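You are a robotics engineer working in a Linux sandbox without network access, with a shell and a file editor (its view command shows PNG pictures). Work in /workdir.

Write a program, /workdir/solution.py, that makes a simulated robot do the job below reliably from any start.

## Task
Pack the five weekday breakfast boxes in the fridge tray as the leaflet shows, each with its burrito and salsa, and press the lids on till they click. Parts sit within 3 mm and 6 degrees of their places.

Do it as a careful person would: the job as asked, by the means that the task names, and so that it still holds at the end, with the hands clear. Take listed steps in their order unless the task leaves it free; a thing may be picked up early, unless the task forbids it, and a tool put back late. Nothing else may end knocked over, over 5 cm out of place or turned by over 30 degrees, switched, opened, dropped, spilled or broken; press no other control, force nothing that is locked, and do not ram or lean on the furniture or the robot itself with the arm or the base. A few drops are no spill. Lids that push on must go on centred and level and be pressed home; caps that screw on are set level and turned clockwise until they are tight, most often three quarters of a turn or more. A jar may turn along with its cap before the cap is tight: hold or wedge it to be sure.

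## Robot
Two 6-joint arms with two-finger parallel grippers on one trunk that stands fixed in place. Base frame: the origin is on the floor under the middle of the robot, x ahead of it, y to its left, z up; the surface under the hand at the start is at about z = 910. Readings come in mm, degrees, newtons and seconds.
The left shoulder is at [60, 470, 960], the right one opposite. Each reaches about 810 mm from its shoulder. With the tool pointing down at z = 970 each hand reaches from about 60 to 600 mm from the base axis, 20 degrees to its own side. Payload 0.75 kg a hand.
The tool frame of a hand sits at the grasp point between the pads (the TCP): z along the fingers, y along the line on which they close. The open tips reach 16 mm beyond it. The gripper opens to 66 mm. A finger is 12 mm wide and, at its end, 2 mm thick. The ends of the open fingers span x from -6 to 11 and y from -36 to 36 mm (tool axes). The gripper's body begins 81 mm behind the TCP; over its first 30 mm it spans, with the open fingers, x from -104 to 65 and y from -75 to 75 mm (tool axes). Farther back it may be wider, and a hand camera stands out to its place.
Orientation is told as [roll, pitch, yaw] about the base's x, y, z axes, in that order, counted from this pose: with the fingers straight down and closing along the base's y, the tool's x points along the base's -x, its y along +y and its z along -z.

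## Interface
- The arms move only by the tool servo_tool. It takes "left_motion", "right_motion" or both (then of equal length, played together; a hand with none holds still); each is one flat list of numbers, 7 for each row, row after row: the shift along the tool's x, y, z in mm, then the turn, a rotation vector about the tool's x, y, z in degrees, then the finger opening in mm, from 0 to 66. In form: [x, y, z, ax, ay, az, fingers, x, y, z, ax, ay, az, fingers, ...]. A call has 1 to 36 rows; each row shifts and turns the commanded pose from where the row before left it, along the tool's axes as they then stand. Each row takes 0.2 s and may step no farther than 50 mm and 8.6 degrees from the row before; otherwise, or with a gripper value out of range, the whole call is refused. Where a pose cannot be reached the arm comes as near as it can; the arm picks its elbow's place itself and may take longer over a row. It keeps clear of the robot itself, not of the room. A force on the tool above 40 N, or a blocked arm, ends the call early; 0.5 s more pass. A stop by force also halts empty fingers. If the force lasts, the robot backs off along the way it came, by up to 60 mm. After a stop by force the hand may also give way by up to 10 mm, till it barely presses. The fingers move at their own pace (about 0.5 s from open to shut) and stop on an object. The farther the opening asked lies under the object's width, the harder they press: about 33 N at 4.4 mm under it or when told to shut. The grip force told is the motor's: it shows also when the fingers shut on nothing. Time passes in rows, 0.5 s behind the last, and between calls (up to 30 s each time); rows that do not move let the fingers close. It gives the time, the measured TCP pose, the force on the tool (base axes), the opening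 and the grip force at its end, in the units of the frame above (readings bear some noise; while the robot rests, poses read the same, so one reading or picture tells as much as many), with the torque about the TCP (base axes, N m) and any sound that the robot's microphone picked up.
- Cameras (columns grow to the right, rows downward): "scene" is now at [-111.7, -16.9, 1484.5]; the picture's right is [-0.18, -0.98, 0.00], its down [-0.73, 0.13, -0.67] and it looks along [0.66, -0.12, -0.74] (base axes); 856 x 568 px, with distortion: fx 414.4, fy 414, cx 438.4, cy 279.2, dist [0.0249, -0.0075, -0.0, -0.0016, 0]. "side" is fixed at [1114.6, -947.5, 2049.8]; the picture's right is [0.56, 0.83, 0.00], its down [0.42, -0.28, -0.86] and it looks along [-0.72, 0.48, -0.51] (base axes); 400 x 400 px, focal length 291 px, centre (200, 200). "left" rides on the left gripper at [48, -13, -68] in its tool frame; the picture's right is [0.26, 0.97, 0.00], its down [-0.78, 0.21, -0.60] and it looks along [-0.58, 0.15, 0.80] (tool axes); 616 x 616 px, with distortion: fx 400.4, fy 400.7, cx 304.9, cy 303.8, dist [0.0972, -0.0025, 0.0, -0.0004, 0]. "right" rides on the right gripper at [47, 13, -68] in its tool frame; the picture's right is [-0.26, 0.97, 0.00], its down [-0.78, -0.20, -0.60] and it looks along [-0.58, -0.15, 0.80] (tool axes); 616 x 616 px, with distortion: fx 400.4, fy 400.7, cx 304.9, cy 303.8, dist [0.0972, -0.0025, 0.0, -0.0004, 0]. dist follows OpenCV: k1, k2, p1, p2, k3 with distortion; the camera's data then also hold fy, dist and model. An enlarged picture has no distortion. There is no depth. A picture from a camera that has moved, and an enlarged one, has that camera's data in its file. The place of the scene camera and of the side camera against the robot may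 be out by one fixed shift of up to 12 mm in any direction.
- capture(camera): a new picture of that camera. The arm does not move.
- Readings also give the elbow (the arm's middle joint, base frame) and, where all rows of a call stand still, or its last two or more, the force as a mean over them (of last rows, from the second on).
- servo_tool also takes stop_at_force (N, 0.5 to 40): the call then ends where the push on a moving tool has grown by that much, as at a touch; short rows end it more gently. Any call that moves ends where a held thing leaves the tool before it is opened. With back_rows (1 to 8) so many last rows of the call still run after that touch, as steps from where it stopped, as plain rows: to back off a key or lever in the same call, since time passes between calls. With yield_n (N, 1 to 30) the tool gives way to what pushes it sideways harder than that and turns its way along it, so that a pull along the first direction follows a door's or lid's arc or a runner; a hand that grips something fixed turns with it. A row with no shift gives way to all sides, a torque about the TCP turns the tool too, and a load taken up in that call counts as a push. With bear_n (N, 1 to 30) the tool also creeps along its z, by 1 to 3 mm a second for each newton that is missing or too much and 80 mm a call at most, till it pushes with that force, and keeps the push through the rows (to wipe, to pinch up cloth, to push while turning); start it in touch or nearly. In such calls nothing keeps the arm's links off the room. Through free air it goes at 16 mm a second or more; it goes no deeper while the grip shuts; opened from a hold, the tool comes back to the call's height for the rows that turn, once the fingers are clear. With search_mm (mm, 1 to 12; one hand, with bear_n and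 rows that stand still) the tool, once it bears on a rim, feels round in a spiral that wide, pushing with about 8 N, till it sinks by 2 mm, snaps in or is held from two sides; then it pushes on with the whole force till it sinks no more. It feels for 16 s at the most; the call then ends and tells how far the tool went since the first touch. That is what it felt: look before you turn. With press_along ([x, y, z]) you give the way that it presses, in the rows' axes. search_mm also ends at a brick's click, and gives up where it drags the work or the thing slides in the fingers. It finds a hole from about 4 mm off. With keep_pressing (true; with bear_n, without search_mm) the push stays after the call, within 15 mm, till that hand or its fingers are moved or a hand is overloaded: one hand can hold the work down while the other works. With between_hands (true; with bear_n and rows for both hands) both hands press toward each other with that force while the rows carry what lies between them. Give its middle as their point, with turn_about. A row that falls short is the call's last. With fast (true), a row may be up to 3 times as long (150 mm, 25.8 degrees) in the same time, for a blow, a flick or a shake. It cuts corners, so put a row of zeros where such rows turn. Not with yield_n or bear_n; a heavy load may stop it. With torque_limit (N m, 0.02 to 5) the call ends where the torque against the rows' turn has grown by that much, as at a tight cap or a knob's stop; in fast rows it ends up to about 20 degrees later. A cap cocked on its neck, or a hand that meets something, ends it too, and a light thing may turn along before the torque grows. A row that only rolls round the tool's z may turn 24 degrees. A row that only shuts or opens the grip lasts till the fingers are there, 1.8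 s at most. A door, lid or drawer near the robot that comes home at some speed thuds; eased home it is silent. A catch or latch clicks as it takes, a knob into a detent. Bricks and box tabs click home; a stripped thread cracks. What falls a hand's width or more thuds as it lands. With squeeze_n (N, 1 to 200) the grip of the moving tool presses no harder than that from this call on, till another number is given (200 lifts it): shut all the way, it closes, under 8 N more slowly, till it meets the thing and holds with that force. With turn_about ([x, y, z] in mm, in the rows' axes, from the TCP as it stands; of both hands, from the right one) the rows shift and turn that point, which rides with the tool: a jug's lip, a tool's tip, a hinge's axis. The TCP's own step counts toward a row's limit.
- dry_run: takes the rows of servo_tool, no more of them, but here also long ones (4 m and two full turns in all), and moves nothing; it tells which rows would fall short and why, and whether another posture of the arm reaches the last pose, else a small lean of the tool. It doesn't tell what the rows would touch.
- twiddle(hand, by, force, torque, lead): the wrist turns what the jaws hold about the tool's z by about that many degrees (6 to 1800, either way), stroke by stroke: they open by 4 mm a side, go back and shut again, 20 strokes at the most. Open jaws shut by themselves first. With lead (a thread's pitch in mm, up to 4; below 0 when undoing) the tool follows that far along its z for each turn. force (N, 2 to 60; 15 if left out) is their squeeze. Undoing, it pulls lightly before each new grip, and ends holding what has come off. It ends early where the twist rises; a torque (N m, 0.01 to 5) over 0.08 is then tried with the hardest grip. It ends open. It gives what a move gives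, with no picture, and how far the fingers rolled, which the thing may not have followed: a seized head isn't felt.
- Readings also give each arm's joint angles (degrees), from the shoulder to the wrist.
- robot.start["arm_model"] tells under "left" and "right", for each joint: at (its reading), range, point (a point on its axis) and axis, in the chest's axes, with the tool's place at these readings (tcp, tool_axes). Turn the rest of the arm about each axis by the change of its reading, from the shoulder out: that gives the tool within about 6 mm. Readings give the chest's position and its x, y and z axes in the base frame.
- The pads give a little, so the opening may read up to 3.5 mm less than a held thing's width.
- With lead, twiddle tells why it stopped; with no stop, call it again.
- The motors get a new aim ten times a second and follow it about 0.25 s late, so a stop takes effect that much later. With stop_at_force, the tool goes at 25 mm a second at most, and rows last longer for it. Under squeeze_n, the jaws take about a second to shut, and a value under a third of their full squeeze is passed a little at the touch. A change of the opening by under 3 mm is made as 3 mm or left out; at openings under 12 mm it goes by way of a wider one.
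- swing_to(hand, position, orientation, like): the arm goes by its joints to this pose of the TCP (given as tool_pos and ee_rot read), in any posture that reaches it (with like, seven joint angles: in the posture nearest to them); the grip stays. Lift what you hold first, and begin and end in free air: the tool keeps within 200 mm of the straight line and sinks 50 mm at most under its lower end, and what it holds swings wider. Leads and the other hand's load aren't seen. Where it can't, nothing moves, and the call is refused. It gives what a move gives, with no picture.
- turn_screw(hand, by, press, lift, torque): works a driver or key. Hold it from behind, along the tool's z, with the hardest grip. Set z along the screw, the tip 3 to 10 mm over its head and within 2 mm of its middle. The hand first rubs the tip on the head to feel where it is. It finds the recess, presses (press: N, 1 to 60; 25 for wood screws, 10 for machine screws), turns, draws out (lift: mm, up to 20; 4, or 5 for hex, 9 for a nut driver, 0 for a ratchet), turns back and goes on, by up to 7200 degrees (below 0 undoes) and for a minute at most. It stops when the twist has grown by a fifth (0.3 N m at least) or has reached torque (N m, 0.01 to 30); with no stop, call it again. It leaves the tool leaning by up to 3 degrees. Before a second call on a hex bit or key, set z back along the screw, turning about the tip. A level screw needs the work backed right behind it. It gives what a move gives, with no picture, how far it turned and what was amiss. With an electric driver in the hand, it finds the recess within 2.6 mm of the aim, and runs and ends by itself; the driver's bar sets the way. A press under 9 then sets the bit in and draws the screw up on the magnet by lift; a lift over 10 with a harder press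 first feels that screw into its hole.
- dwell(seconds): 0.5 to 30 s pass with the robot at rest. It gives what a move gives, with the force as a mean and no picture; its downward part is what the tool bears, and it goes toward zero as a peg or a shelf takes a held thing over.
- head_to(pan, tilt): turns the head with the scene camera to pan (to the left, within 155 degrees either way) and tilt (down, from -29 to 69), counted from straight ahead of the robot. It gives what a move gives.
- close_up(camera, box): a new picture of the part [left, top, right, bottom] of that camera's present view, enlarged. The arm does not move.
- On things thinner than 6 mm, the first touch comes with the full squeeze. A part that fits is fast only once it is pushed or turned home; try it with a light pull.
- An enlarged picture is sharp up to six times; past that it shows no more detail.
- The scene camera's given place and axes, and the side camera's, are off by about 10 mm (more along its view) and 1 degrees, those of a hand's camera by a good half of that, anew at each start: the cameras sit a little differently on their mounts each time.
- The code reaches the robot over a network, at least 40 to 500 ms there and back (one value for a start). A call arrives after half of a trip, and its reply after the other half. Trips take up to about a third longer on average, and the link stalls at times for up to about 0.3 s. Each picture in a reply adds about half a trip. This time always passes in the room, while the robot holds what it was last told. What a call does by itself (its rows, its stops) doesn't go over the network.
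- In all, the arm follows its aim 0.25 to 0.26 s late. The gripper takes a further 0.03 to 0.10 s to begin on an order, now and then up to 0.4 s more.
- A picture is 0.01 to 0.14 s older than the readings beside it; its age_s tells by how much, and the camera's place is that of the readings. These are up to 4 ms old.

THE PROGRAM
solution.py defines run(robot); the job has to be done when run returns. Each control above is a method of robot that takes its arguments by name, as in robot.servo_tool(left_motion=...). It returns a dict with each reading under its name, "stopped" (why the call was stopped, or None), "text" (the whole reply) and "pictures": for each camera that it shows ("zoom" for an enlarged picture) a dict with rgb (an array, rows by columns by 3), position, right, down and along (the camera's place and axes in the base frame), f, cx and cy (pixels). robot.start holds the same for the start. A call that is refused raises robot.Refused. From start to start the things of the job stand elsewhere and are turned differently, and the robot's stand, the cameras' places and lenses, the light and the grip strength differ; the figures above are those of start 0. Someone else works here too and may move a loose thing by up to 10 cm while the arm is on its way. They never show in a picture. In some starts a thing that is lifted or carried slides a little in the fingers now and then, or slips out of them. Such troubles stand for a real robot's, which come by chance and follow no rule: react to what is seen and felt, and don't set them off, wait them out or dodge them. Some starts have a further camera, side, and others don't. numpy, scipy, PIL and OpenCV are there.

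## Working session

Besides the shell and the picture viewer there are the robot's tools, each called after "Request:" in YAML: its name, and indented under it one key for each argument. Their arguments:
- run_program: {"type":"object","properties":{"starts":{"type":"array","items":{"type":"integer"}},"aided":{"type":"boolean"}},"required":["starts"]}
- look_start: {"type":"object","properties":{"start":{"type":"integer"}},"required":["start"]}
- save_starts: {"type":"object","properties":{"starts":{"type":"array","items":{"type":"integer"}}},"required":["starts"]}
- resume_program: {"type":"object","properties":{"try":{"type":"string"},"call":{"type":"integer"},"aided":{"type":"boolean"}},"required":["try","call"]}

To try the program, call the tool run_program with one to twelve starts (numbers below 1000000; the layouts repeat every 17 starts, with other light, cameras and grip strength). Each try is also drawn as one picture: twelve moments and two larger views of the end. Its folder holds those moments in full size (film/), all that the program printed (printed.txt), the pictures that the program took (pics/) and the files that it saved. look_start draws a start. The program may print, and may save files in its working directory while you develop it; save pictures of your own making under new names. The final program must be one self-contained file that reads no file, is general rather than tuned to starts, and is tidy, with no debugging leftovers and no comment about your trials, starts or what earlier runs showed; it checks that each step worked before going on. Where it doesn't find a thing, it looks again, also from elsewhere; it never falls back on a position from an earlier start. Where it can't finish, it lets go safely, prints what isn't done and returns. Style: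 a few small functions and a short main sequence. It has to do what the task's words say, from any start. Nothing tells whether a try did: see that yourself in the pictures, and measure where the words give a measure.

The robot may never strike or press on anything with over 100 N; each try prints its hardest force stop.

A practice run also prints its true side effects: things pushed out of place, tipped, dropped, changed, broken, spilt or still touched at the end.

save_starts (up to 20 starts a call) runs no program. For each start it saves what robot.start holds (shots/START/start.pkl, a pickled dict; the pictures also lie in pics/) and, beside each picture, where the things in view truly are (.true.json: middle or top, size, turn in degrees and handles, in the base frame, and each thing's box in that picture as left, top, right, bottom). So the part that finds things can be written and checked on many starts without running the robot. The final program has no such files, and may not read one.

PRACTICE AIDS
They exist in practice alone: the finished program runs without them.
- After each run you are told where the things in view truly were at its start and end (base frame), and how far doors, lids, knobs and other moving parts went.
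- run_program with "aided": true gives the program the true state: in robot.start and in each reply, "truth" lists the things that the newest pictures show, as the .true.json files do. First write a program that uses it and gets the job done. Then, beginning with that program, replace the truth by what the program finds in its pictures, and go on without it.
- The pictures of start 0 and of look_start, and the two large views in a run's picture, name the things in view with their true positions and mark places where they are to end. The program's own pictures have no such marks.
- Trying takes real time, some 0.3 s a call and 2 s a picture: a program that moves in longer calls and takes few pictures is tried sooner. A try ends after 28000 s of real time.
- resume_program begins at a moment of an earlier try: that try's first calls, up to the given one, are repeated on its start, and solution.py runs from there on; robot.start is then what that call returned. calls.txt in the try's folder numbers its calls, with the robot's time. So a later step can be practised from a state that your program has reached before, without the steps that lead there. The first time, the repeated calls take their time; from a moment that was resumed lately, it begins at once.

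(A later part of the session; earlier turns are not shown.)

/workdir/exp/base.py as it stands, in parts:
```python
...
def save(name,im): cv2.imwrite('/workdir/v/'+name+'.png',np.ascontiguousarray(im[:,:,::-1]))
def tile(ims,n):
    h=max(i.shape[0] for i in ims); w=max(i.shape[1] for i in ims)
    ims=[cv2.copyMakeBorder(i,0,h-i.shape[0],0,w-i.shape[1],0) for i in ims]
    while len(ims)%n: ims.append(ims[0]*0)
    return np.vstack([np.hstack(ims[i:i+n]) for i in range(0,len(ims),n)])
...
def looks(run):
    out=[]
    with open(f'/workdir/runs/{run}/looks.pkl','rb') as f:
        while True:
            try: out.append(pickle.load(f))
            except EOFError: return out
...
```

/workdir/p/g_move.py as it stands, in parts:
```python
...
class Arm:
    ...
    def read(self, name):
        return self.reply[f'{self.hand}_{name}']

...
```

```bash
cd /workdir && cat > exp/t_z.py <<'E'
exec(open('/workdir/exp/base.py').read())
ims=[cv2.resize(cv2.imread(f'/workdir/runs/028_start4/z{d}{s}.png')[:,:,::-1],(380,380),interpolation=cv2.INTER_AREA) for s in 'ab' for d in range(5)]
save('a',tile(ims,5))
E
python3 exp/t_z.py; cat runs/028_start4/log.txt | cut -c1-220 | head -230
```

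```text
ADVANCE 528 lid [4, 3, 2, 1, 0]
PICK 528 clear lid (545,-407,910,89) R-30/28
  look 532 r t=1228 clid:1.00/65
   settle 532 1.5 n 0 d=512
   settle 533 0.9 n 0 d=512
   stroke 535 0 0.1 n 2 [0.2 0.2 0.  0.2 0.8 0. ] F [3.6, -1.4, 1.3]
   fingers 536 0 -> 54.6 13.9 1.7s
  look 538 r t=1240 clid:0.86/43 held [-0.4 -0.1  0.4 -0.2 -0.8  0.2] op 54.6
PLACE 538 clear lid [ 552.2 -251.5  940.5] 0
  look 541 r t=1255 clid:0.93/42 held [ 0.7 -0.3 -0.9 -0.3  2.   0.3] op 54.6
   settle 544 0.9 n 3 d=452
   stroke 545 12 0.1 n 1 [-0.2 -0.1 -0.1 -0.2 -0.3  0.1] F [2.2, 0.4, -0.4]
   settle 545 0.4 n 0 d=452
   ~ 547 bur[580, -246, 941][0, -1, 0]
   stroke 548 -0.5 2.1 n 3 [ 0.1 -0.8 -0.1  0.1 -0.6  0.1] F [-3.6, -2.1, -1.3]
   fingers 549 62.0 -> 62.3 0.1 1.5s
   result [ 0.1 -0.6  0.  -0.1 -0.1 -0.1]
PRESS 552 (552,-252,940,-1)
   settle 554 0.9 n 0 d=515
   stroke 555 12 1.0 n 1 [-0.5 -1.1  0.  -0.1 -0.7  0. ] F [4.4, 0.5, 1.6]
   settle 556 0.6 n 1 d=515
   touch Rp0/20 None [ 552.4 -252.1  970.2]
   stroke 557 3 0.5 n 1 [-0.5 -0.1  0.  -0.6 -0.2 -0.3] F [-1.8, -0.5, -0.1]
   ~ 558 cup[499, -244, 940][1, 0, 0] box[556, -244, 932][1, 1, 0] bur[582, -245, 941][2, 1, 0]
   ! 558 servo_tool None ['heard: snap']
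   bear 558 6 tip [ 555.2 -251.2  973.9] by [3.4 1.1 0.2] [3.2, 0.9, 7.6]
   ~ 559 cup[498, -244, 940][-1, 0, 0] box[555, -245, 932][-1, -1, 0] bur[580, -245, 941][-2, 0, 0]
ADVANCE 562 lid [3, 2, 1, 0]
PICK 562 clear lid (649,-436,910,101) R45/46
  look 565 r t=1325 clid:0.98/66
   settle 566 0.4 n 1 d=598
   settle 567 0.7 n 0 d=598
   stroke 570 0 1.8 n 3 [ 0.3  0.3  0.   0.3  0.3 -0.1] F [-0.9, -0.4, -0.8]
   fingers 571 0 -> 54.6 13.9 1.4s
  look 573 r t=1339 clid:0.82/45 held [-0.9  0.4  1.5 -0.8  2.1  0.1] op 54.2
PLACE 573 clear lid [ 555.4 -166.2  940. ] -1
  look 575 r t=1345 clid:0.82/45 held [ 0.2  0.1  0.3 -0.   0.6  0.1] op 54.2
   settle 576 0.8 n 1 d=517
   stroke 577 12 0.9 n 1 [ 0.3 -0.1  0.5  0.3  0.1 -0.5] F [1.0, 0.8, -0.9]
   settle 577 0.4 n 0 d=517
   stroke 578 -0.5 1.6 n 1 [ 1.7 -0.5  0.   1.7 -0.8 -0. ] F [0.8, 0.7, -0.6]
   fingers 579 62.0 -> 61.9 0.1 1.3s
   result [ 1.8 -0.6 -0.  -0.1  0.2 -0.1]
PRESS 582 (557,-167,940,179)
   settle 583 1.3 n 0 d=553
   stroke 584 12 -0.6 n 1 [-1.8 -0.8  0.  -1.7 -0.8  0. ] F [-4.3, -3.4, -2.9]
   settle 586 0.9 n 2 d=553
   touch Rp0/20 None [ 557.2 -166.8  969.7]
   stroke 587 3 3.1 n 1 [ 1.   0.1  0.   1.1  0.1 -0. ] F [2.5, 2.9, 4.2]
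   ~ 588 bur[581, -159, 941][1, 1, 0] cup[501, -161, 940][2, 1, 0] box[555, -159, 932][1, 1, 0]
   bear 588 6 tip [ 560.6 -164.7  975.8] by [2.5 2.1 0.1] [3.2, 1.6, 10.9]
   ~ 589 bur[582, -158, 941][1, 1, 0] cup[502, -160, 940][1, 1, 0] box[556, -158, 932][1, 1, 0]
   bear 589 12 tip [ 561.4 -164.1  975. ] by [ 0.9  0.6 -0.8] [0.7, 1.0, 13.6]
   ~ 590 tra[547, -73, 917][0, 1, -1] bur[583, -158, 941][1, 0, 0] cup[503, -160, 940][1, 0, 0] box[557, -157, 932][1, 1, 0] bur[581, -245, 941][1, 0, 0]
   bear 590 20 tip [ 562.7 -163.7  974.9] by [ 1.3  0.4 -0.1] [-4.1, -2.6, 22.6]
   ~ 591 cup[500, 10, 940][0, 1, 0] cup[505, -160, 940][2, 0, 0]
   bear 591 30 tip [ 565.2 -163.6  974.6] by [ 2.5  0.1 -0.2] [-6.5, -4.7, 32.8]
   ~ 592 tra[547, -73, 918][0, 0, 1] bur[582, -158, 941][-1, 0, 0] cup[504, -160, 940][-1, 0, 0] box[556, -158, 932][-1, -1, 0]
ADVANCE 595 lid [2, 1, 0]
PICK 595 clear lid (436,-527,910,87) R-30/35
  look 597 r t=1400 clid:0.97/65
   settle 597 0.5 n 0 d=420
   settle 598 0.4 n 0 d=420
   stroke 599 0 1.2 n 1 [-0.9  0.1  0.  -0.9  0.3  0.3] F [-0.1, 0.5, -1.1]
   fingers 600 0 -> 54.6 13.4 1.5s
  look 602 r t=1410 clid:0.86/43 held [-0.1  1.1  0.   0.2  0.2  0.2] op 54.6
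PLACE 602 clear lid [553.1 -79.3 940.5] -1
  look 604 r t=1418 clid:0.82/44 held [ 0.1  0.   0.  -0.1  0.2 -0.1] op 54.6
   settle 604 0.5 n 0 d=546
   stroke 605 12 0.1 n 1 [-1.1  0.1 -0.3 -1.1 -0.2  0.3] F [-0.5, 0.3, -1.6]
   settle 607 0.6 n 2 d=546
   ~ 608 box[555, -75, 932][1, 0, 0] bur[579, -76, 941][1, 1, 0] cup[500, -76, 940][1, 0, 0]
   ~ 610 box[556, -75, 932][1, 0, 0]
   ~ 611 box[556, -74, 932][0, 1, 0] bur[580, -76, 941][1, 0, 0] cup[501, -75, 940][1, 1, 0]
   stroke 611 -0.5 6.8 n 4 [ 3.6  1.4 -1.2  3.6  3.8  1.2] F [2.1, 2.8, 10.2]
TROUBLE in place the clear lid does not go down
RECOVER 611 
   ~ 612 bur[580, -75, 941][0, 1, 0]
   settle 615 1.4 n 3 d=421
   stroke 616 1 -1.4 n 1 [-1.2  1.2 -0.  -1.4  1.2  0. ] F [-2.3, -0.5, -0.5]
   fingers 617 62.0 -> 61.9 0.0 1.1s
INSPECT 619 [ 435.2 -484. ]
  look 621 r t=1456 clid:0.96/45 +clear lid
ADVANCE 621 lid [2, 1, 0]
PICK 621 clear lid (433,-525,910,87) R-30/28
  look 623 r t=1460 clid:1.00/61
   settle 623 0.4 n 0 d=417
   settle 624 0.8 n 0 d=417
   stroke 625 0 0.4 n 1 [-1.5 -0.3  0.  -1.5  0.   0.1] F [-2.6, -1.1, -1.6]
   fingers 626 0 -> 54.6 13.1 1.7s
  look 628 r t=1471 clid:0.81/42 held [-0.5  1.   0.7 -1.   0.2 -0.1] op 54.6
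PLACE 628 clear lid [553.1 -79.3 940.5] -1
  look 630 r t=1478 clid:0.80/44 held [ 0.2  0.1  0.   0.5  0.4 -0.2] op 54.6
   settle 633 0.8 n 3 d=564
   stroke 634 12 -3.8 n 1 [-0.4  0.4  0.2 -0.4  0.8 -0.2] F [2.5, 2.7, 0.7]
   settle 635 0.7 n 1 d=564
   ~ 636 box[555, -73, 932][-1, 1, 0] cup[501, -74, 940][0, 1, 0]
   ~ 637 box[556, -73, 932][1, 0, 0] bur[581, -75, 941][1, 0, 0] cup[502, -74, 940][1, 0, 0]
   stroke 637 -0.5 2.5 n 2 [ 2.2  0.3 -1.   2.1  0.2  1. ] F [6.3, 6.4, 5.6]
   fingers 638 62.0 -> 62.3 0.0 1.2s
   result [ 2.2  0.3 -0.  -0.3  0.  -0. ]
PRESS 641 (555,-79,940,179)
   settle 643 1.3 n 1 d=569
   stroke 644 12 -6.5 n 1 [ 1.   0.7  0.   0.8  0.6 -0.1] F [-0.2, -0.3, -1.2]
   settle 644 1.4 n 0 d=569
   touch Rp0/28 None [555.2 -79.  970.8]
   ~ 645 bur[581, -74, 941][0, 1, 0]
   stroke 645 3 1.1 n 1 [ 1.8  1.4 -0.   1.5  1.3 -0.1] F [3.7, 2.7, 6.3]
   ~ 646 box[556, -72, 932][0, 1, 0] cup[502, -73, 940][0, 1, 0]
   bear 646 6 tip [557.9 -76.7 974.2] by [ 1.   0.9 -0.7] [5.3, 5.3, 7.5]
   ~ 647 box[557, -72, 932][1, 0, 0] bur[582, -73, 941][1, 1, 0] cup[503, -72, 940][1, 1, 0]
   bear 647 12 tip [559.  -75.9 974.4] by [1.1 0.8 0.2] [1.5, 1.3, 14.7]
   ~ 648 tra[547, -73, 917][0, 0, -1] box[557, -71, 932][0, 1, 0] bur[583, 10, 941][0, 1, 0]
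   ! 648 servo_tool None ['heard: snap']
   bear 648 20 tip [559.8 -74.9 972.1] by [ 0.8  1.1 -2.3] [-3.9, -3.6, 20.3]
   ~ 649 tra[547, -73, 918][0, 0, 1] box[554, -73, 932][-3, -2, 0] bur[579, -75, 941][-3, -2, 0] cup[500, -74, 940][-3, -2, 0]
   ~ 651 box[555, -73, 932][1, 0, 0] bur[580, -74, 941][1, 1, 0] cup[501, -73, 940][1, 1, 0]
ADVANCE 652 lid [1, 0]
PICK 652 clear lid (326,-506,910,96) R-45/46
  look 655 r t=1543 clid:1.00/64
   settle 656 0.7 n 1 d=389
   settle 657 0.5 n 0 d=389
   stroke 658 0 0.3 n 1 [ 0.  -0.1  0.   0.  -0.4  0.2] F [0.9, -0.9, 0.1]
   fingers 659 0 -> 54.6 14.1 1.6s
  look 661 r t=1557 clid:1.00/39 held [-0.1 -0.1 -0.1 -0.4 -0.2 -0. ] op 54.6
PLACE 661 clear lid [556.6   4.5 940.4] 0
  look 664 r t=1574 gtra:1.00/22 clid:0.87/39 held [-0.1 -0.  -0.1  0.3  0.1 -0. ] op 54.6
   settle 666 0.9 n 2 d=578
   stroke 667 12 -0.4 n 1 [-0.4  0.2  0.1 -0.4 -0.  -0.1] F [-2.5, -5.0, -2.8]
   settle 667 0.5 n 0 d=578
   stroke 670 -0.5 2.9 n 3 [ 0.5  0.6  0.4  0.5  0.3 -0.4] F [-4.0, -4.9, 2.3]
   fingers 671 62.0 -> 62.3 0.0 1.1s
   result [ 0.5  0.5 -0.  -0.1 -0.   0.1]
PRESS 674 (557,5,940,-0)
   settle 675 1.1 n 0 d=567
   stroke 676 12 2.2 n 1 [-1.8  1.7  0.  -1.9  1.8  0. ] F [-1.3, 2.8, 0.0]
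   settle 678 1.4 n 2 d=567
   touch Lp0/41 None [557.1   5.  971.6]
   stroke 679 3 2.5 n 1 [-1.7 -0.6  0.  -1.7 -0.6  0.3] F [-2.4, 3.3, -2.2]
   ~ 680 bur[583, 9, 941][0, -1, 0]
   bear 680 6 tip [557.6   2.5 975.4] by [ 2.2 -1.9 -1.7] [3.6, -3.2, 7.3]
   ~ 681 cup[500, 9, 940][0, -1, 0]
   bear 681 12 tip [557.9   2.1 974.8] by [ 0.3 -0.3 -0.5] [1.0, -1.1, 13.0]
   ~ 682 tra[547, -73, 917][0, 0, -1] cup[500, 10, 940][0, 1, 0] bur[583, 10, 941][0, 1, 0]
   bear 682 20 tip [561.8  -1.4 974.5] by [ 3.9 -3.5 -0.3] [3.7, -4.4, 20.0]
   ~ 683 bur[583, 9, 941][0, -1, 0]
   ! 683 servo_tool None ['heard: snap']
   bear 683 30 tip [565.2  -5.2 973.7] by [ 3.4 -3.8 -0.9] [7.3, -6.8, 32.2]
   ~ 684 bur[583, 10, 941][0, 1, 0]
   ~ 685 tra[547, -73, 918][0, 0, 1]
ADVANCE 686 lid [0]
DRAG 686 (784,-408,910,119)
  look 690 r t=1640 
INSPECT 690 [ 784.1 -407.6]
  look 692 r t=1648 clid:1.00/39
  look 694 r t=1657 
   settle 695 1.2 n 1 d=594
   stroke 696 12 3.3 n 1 [-1.9  0.2  0.  -1.8  0.3 -0.1] F [-2.6, 0.9, -1.5]
   settle 697 0.6 n 1 d=594
   touch Rp-58/-62 (0, -90, 0) [ 795.1 -336.5  938.1]
   stroke 700 0 2.6 n 3 [ 1.5  0.7  0.   1.6  0.8 -0.2] F [6.8, -0.9, 1.8]
INSPECT 702 [ 744.8 -429.6]
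  look 705 r t=1686  +clear lid
ADVANCE 705 lid [0]
PICK 705 clear lid (710,-449,910,122) R45/46
  look 707 r t=1696 clid:1.00/65
   settle 709 1.4 n 2 d=603
   settle 711 1.0 n 1 d=603
   stroke 713 0 0.5 n 2 [-0.5 -0.5  0.  -0.6 -0.4 -0.3] F [7.3, 1.7, -1.0]
   fingers 714 0 -> 54.6 12.7 1.4s
  look 716 r t=1712 clid:1.00/44 held [-1.4  2.7  4.   0.1 -0.3  2.5] op 54.6
PLACE 716 clear lid [350. -40. 910.] 90
  look 719 r t=1725 clid:1.00/45 held [-2.2  0.1  0.6 -0.1  0.8  0.1] op 54.6
   settle 724 1.1 n 5 d=447
   stroke 725 12 -3.5 n 1 [ 1.5  0.9 -0.2  1.   0.9  0.2] F [-0.6, -0.3, -1.4]
   settle 727 0.6 n 2 d=447
   stroke 728 -0.5 0.2 n 1 [ 0.4  0.7 -0.3  0.4  0.7  0.3] F [-1.8, -2.2, 0.6]
   fingers 729 59.6 -> 59.5 0.0 1.3s
  look 732 r t=1747 gtra:1.00/40 clid:1.00/71
   result [ 0.5 -1.2 -0.2  0.1 -0.   0.2]
ADVANCE 732 lid [0]
PICK 733 clear lid (351,-40,910,-90) L-30/35
  look 736 l t=1766 clid:1.00/71
   settle 736 0.7 n 0 d=477
   settle 737 0.7 n 0 d=477
   stroke 738 0 -0.6 n 1 [ 0.1 -0.3 -0.   0.1 -0.3 -0. ] F [-1.8, 2.1, -1.1]
   fingers 739 0 -> 54.6 13.5 1.9s
  look 741 l t=1776 clid:1.00/41 held [-0.7  0.2  0.1  0.3 -0.1  0.2] op 54.6
PLACE 741 clear lid [556.9  92.8 940.4] -1
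  look 744 l t=1790 clid:0.80/40 held [ 0.1  0.8  0.2  0.2  0.7 -0.1] op 54.6
   settle 745 0.8 n 1 d=532
   stroke 746 12 1.1 n 1 [-0.1 -0.7  0.2 -0.1 -0.3 -0.2] F [0.8, -0.1, 0.3]
   settle 746 0.7 n 0 d=532
   ~ 747 box[556, 98, 932][0, -1, 0] bur[583, 99, 941][0, -1, 0] cup[499, 97, 940][0, -1, 0]
   ~ 748 box[557, 98, 932][1, 0, 0] bur[583, 98, 941][0, -1, 0] cup[499, 96, 940][0, -1, 0]
   stroke 750 -0.5 3.5 n 4 [ 1.1 -1.3  0.5  1.1 -0.1 -0.5] F [-2.7, 1.2, 3.6]
   fingers 751 62.4 -> 62.3 0.1 1.3s
   result [ 1.2 -0.7 -0.   0.2  0.1 -0.4]
PRESS 753 (558,92,940,-1)
   settle 755 0.5 n 0 d=561
   stroke 756 12 -0.3 n 1 [-0.2 -0.5  0.  -0.1 -0.5  0.1] F [-2.6, 1.9, -1.3]
   settle 756 0.6 n 0 d=561
   touch Lp0/28 None [558.1  92.  970.7]
   ! 757 servo_tool None ['heard: snap']
   stroke 757 3 1.4 n 1 [-0.5 -0.3  0.  -0.5 -0.3  0.1] F [1.1, -0.8, 0.6]
   ~ 758 box[557, 97, 932][0, -1, 0] cup[500, 95, 940][1, -1, 0]
   bear 758 6 tip [558.4  90.4 975.1] by [ 0.9 -1.4  0. ] [4.0, -1.2, 9.0]
   ~ 759 bur[583, 97, 941][0, -1, 0]
   bear 759 12 tip [558.9  89.7 975. ] by [ 0.5 -0.7 -0.1] [0.6, 0.1, 13.8]
   ~ 760 tra[547, -73, 917][0, 0, -1] bur[584, 97, 941][1, 0, 0] bur[583, 9, 941][0, -1, 0]
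   bear 760 20 tip [560.5  89.  974.9] by [ 1.6 -0.7 -0.1] [-4.2, 4.9, 22.2]
   ~ 761 tra[547, -74, 917][0, -1, 0] box[557, 96, 932][0, -1, 0]
   bear 761 30 tip [562.2  87.4 974.4] by [ 1.7 -1.6 -0.6] [-6.4, 4.6, 32.5]
   ~ 762 tra[547, -74, 918][0, 0, 1] box[557, 97, 932][0, 1, 0]
  grey tray 545.4 -79.8 909.9 -0.5  None
  red box 557.0 92.7 916.4 -0.7  0
  orange box 556.5 4.5 916.4 -0.5  1
  yellow box 553.0 -81.7 916.5 -0.5  2
  green box 553.0 -166.1 916.1 -0.7  3
  blue box 552.2 -251.5 916.6 -0.5  4
  red burrito 577.1 -82.9 918.8 1.3  2
  green burrito 583.1 2.9 919.1 -179.5  1
  red burrito 577.2 -251.7 918.9 0.5  4
  green burrito 578.1 -166.0 918.8 179.6  3
  red burrito 583.2 92.5 918.5 -0.7  0
  red cup 499.6 92.2 919.3 77.8  0
  red cup 500.1 3.9 919.1 69.5  1
  green cup 497.6 -81.7 919.0 89.9  2
  green cup 497.5 -167.8 918.9 8.7  3
  red cup 495.5 -250.1 919.6 -131.2  4
```

View /workdir/v/a.png

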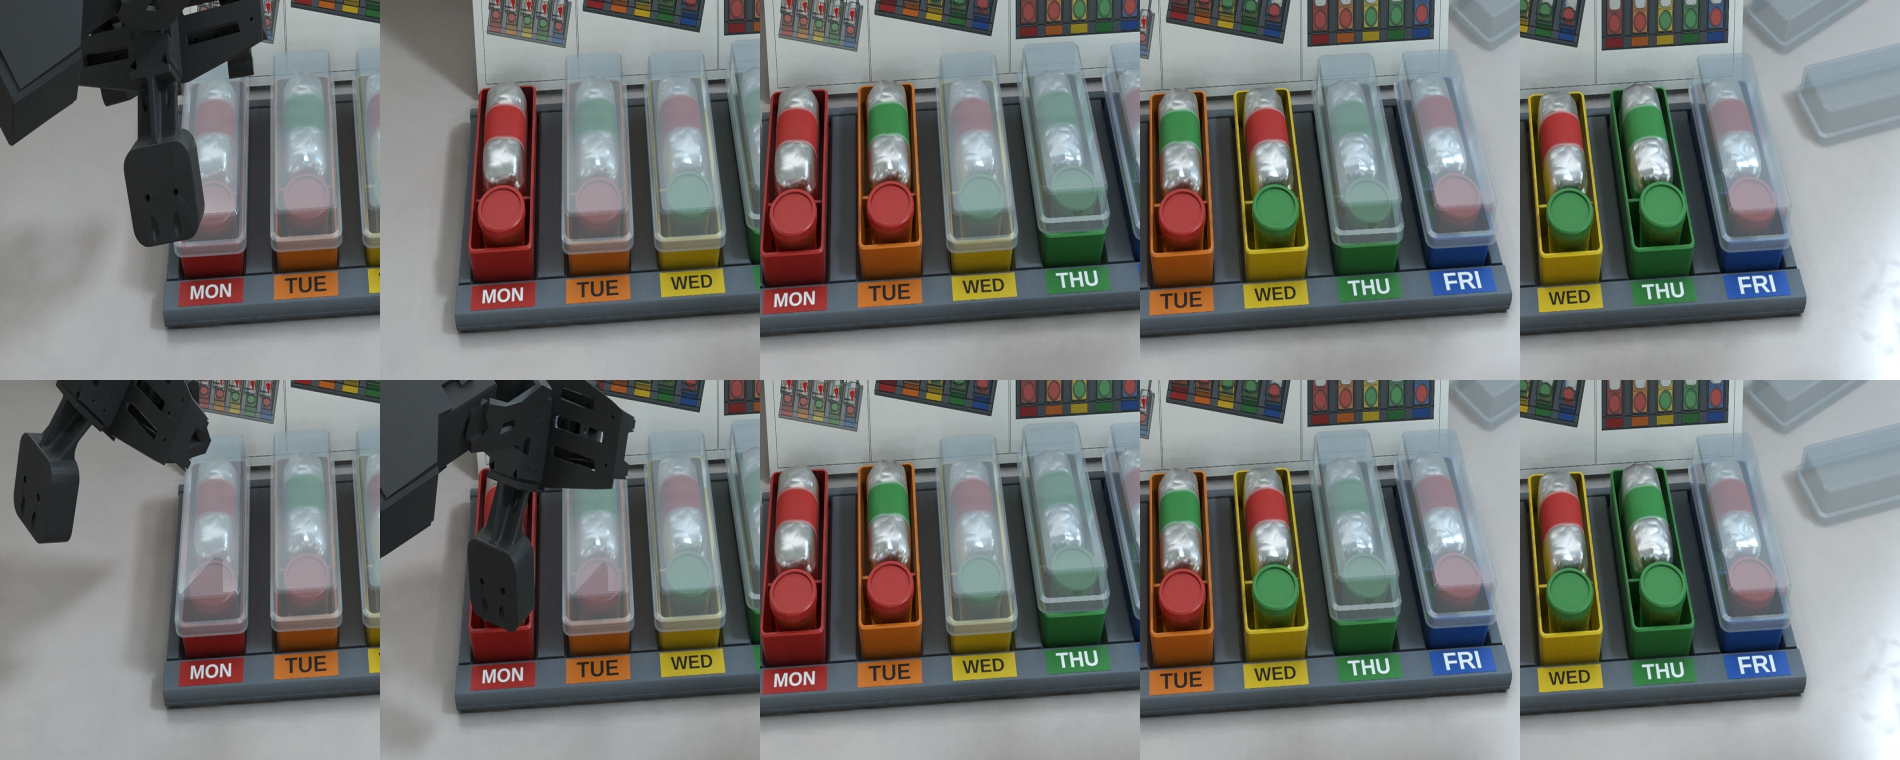

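```bash
cd /workdir && grep -n "PRESS\|pushed\|snap\|result\|touch" runs/027_start4/log.txt runs/026_start4/log.txt runs/025_start4/log.txt | cut -c1-150 | head -60; grep -n "def bear" -A12 runs/027_start4/solution.py; grep -n "^def press(" -A16 runs/027_start4/solution.py | head -20; cat runs/028_start4/printed.txt | head
```

```text
1053:    def bear(self, force):
1054-        """Pushes straight down on what the tool touches, swelling to this force and fading again."""
1055-        swell = np.r_[eased(8), 1, 1, eased(8)[-2::-1], 0]
1056-        self.send([self.command(self.q, 0, (0, 0, -force * share)) for share in swell])
1057-
1058-    def within_reach(self, T):
1059-        """The pose, drawn level toward the shoulder if it lies too far."""
1060-        w = self.world.wrist(self.hand, T)
1061-        room = np.sqrt(max((REACH + .5) ** 2 - w[2] ** 2, 0))
1062-        return pose([*(w[:2] * min(room / norm(w[:2]) - 1, 0)), 0]) @ T
1063-
1064-    def straight(self, A, B, step):
1065-        count = int(max(norm(B[:3, 3] - A[:3, 3]), 4 * norm(untwist(inv(A) @ B)[3:])) / step * 1.5) + 1
1365:def press(arms, lid):
1366-    """Presses on a lid, and harder if it does not click."""
1367-    options = touches(0)
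1368-    arm, T = touch(arms, lid, options, [3 * norm(option.T[:2, 2]) + (option.T[2, 0] < 0) for option in options])
1369-    arm.stroke(T, -2)
1370-    for force in (15, 30):
1371-        arm.bear(force)
1372-        if any(other.clicks for other in arms.values()):
1373-            lid.shut = True
1374-            break
1375-    arm.stroke(T, HOVER)
1376-
1377-
1378-# ---------------------------------------------------------------- the job
1379-
1380-def recover(arms):
1381-    """Frees the hands after trouble, and looks for what has gone astray."""
Trying again: the clear lid does not go down
805
```

```bash
cd /workdir && python3 - <<'E'
exec(open('/workdir/exp/base.py').read())
L=looks('028_start4')
print(L[-1]['truth'])
E
cat start0/pics/000_scene.json | head -c 1500; ls shots | head -30
```

```text
[{'name': 'fridge tray', 'centre': [547.0, -73.0, 918.0], 'size': [430.0, 207.0, 15.0], 'yaw': -90.0, 'tilt': 0, 'foot_top_z': [910.0, 925.0]}, {'name': 'breakfast box', 'centre': [556.0, 99.0, 932.0], 'size': [58.0, 166.0, 32.0], 'yaw': -90.0, 'tilt': 0, 'foot_top_z': [916.0, 948.0]}, {'name': 'red-taped burrito', 'centre': [583.0, 100.0, 941.0], 'size': [42.0, 42.0, 102.0], 'yaw': -90.0, 'tilt': 90, 'foot_top_z': [920.0, 962.0]}, {'name': 'salsa cup', 'centre': [500.0, 10.0, 940.0], 'size': [43.0, 43.0, 40.0], 'yaw': -27.0, 'tilt': 0, 'foot_top_z': [920.0, 960.0]}, {'name': 'breakfast box', 'centre': [557.0, 11.0, 932.0], 'size': [58.0, 166.0, 32.0], 'yaw': -90.0, 'tilt': 0, 'foot_top_z': [916.0, 948.0]}, {'name': 'green-taped burrito', 'centre': [582.0, -158.0, 941.0], 'size': [42.0, 42.0, 102.0], 'yaw': 91.0, 'tilt': 90, 'foot_top_z': [920.0, 962.0]}, {'name': 'salsa cup', 'centre': [498.0, -244.0, 940.0], 'size': [43.0, 43.0, 40.0], 'yaw': 139.0, 'tilt': 0, 'foot_top_z':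 [920.0, 960.0]}, {'name': 'breakfast box', 'centre': [555.0, -73.0, 932.0], 'size': [58.0, 166.0, 32.0], 'yaw': -90.0, 'tilt': 0, 'foot_top_z': [916.0, 948.0]}, {'name': 'red-taped burrito', 'centre': [580.0, -74.0, 941.0], 'size': [42.0, 42.0, 102.0], 'yaw': -88.0, 'tilt': 90, 'foot_top_z': [920.0, 962.0]}, {'name': 'salsa cup', 'centre': [504.0, -160.0, 940.0], 'size': [43.0, 43.0, 40.0], 'yaw': -146.0, 'tilt': 0, 'foot_top_z': [920.0, 960.0]}, {'name': 'breakfast box', 'centre': [556.0, -158.0, 932.0], 'size': [58.0, 166.0, 32.0], 'yaw': -90.0, 'tilt': 0, 'foot_top_z': [916.0, 948.0]}, {'name': 'green-taped burrito', 'centre': [583.0, 10.0, 941.0], 'size': [42.0, 42.0, 102.0], 'yaw': -89.0, 'tilt': 90, 'foot_top_z': [920.0, 962.0]}, {'name': 'salsa cup', 'centre': [501.0, -73.0, 940.0], 'size': [43.0, 43.0, 40.0], 'yaw': -31.0, 'tilt': 0, 'foot_top_z': [920.0, 960.0]}, {'name': 'breakfast box', 'centre': [555.0, -245.0, 932.0], 'size': [58.0, 166.0, 32.0], 'yaw': -90.0, 'tilt': 0, 'foot_top_z': [916.0, 948.0]}, {'name': 'red-taped burrito', 'centre': [581.0, -245.0, 941.0], 'size': [42.0, 42.0, 102.0], 'yaw': -89.0, 'tilt': 90, 'foot_top_z': [920.0, 962.0]}, {'name': 'salsa cup', 'centre': [499.0, 98.0, 940.0], 'size': [43.0, 43.0, 40.0], 'yaw': 2.0, 'tilt': 0, 'foot_top_z': [920.0, 960.0]}]
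{"position": [-111.7, -16.9, 1484.5], "right": [-0.1752, -0.9845, 0.0], "down": [-0.7329, 0.1304, -0.6677], "along": [0.6573, -0.117, -0.7445], "f": 414.4, "cx": 438.4, "cy": 279.2, "fy": 414.0, "dist": [0.0249, -0.0075, -0.0, -0.0016, 0], "model": "radial", "age_s": 0.042}0
1
10
11
12
13
14
15
16
17
18
19
2
20
21
22
23
24
25
26
27
28
29
3
30
31
32
33
4
45
```

```bash
cd /workdir && grep -c "PRESS" runs/0*/log.txt | grep -v ":0"; grep -h "snap\|click" runs/01[0-9]*/log.txt runs/02[0-7]*/log.txt | head -20; grep -A14 "^PRESS" runs/018_start4/log.txt runs/017_start4/log.txt runs/017_start2/log.txt | cut -d- -f2- | cut -c1-170 | head -70
```

```text
runs/018_start4/log.txt:3
runs/020_start4/log.txt:3
runs/028_start4/log.txt:5
   ! 563 servo_tool None ['heard: snap']
   ! 597 servo_tool None ['heard: snap']
   ! 640 servo_tool None ['heard: snap']
   ! 600 servo_tool None ['heard: snap']
256,941,-1)
   settle 562 0.9 n 2 d=550
   ! 563 servo_tool None ['heard: snap']
   stroke 563 1 1.1 n 1 [-2.2 -1.4  0.  -2.  -1.4 -0.4] F [5.7, 2.7, 0.3]
   pushed 564 [-3.0, -1.1, 9.2] [ 552.9 -257.8  971.7]
   pushed 565 [-4.4, -2.3, 9.6] [ 552.8 -258.   971.6]
   pushed 566 [-2.3, -1.0, 16.0] [ 552.8 -257.9  971.5]
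   pushed 567 [-1.7, 0.1, 24.3] [ 553.2 -257.7  970.9]
   pushed 568 [-1.9, -0.8, 28.1] [ 553.7 -258.   970.9]
  look 570 r t=1305 gtra:1.00/77
ADVANCE 570 lid [3, 2, 1, 0]
PICK 570 clear lid (649,-436,910,101) R45/46
  look 572 r t=1311 clid:1.00/68
   settle 573 0.5 n 1 d=597
   stroke 576 0 1.3 n 3 [-1.1 -0.7  0.  -1.1 -0.6 -0.2] F [9.4, 3.1, 0.5]
-
167,939,180)
   settle 596 1.1 n 1 d=546
   ! 597 servo_tool None ['heard: snap']
   stroke 599 1 3.3 n 3 [-1.8  0.6  0.  -1.5  0.6 -0.6] F [4.5, 4.7, 5.3]
   pushed 600 [-3.4, -2.6, 14.8] [ 550.9 -166.7  972.9]
   pushed 601 [-3.3, -2.1, 15.3] [ 551.2 -166.5  972.9]
   pushed 602 [-2.5, -1.0, 20.7] [ 551.2 -166.5  972.3]
   pushed 603 [-8.7, -6.0, 21.5] [ 551.2 -166.1  972.5]
   pushed 604 [-4.7, -2.9, 31.3] [ 551.8 -165.6  972.1]
  look 606 r t=1371 gtra:1.00/69 ybox:0.97/34
ADVANCE 606 lid [2, 1, 0]
PICK 606 clear lid (436,-527,910,87) R0/35
  look 608 r t=1378 clid:1.00/78
   settle 609 0.3 n 1 d=413
   stroke 611 0 0.5 n 2 [-0.9 -0.   0.  -0.9  0.2 -0.6] F [1.5, -0.3, 1.4]
-
82,941,180)
   settle 638 1.0 n 2 d=559
   ! 640 servo_tool None ['heard: snap']
   stroke 640 1 2.8 n 2 [-0.9 -1.   0.  -0.6 -0.9 -0.2] F [-4.7, -3.9, -2.4]
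   pushed 641 [-7.5, -6.3, 7.0] [550.7 -82.6 974.2]
   pushed 642 [1.8, 2.4, 14.4] [551.  -82.3 973.5]
   pushed 643 [1.6, 2.4, 19.2] [551.1 -81.8 973. ]
   pushed 644 [-5.6, -3.8, 17.6] [551.  -82.2 972.9]
   pushed 645 [-7.0, -6.1, 23.1] [551.  -81.8 973.3]
  look 647 r t=1448 gtra:1.00/74
DRAG 647 (784,-408,910,119)
  look 650 r t=1463 clid:0.96/27
   settle 650 0.6 n 0 d=577
   stroke 651 1 -0.5 n 1 [-0.7  1.3  0.  -0.1  1.6 -0.1] F [8.8, 0.8, 1.6]
INSPECT 653 [ 724.5 -415.1]
```

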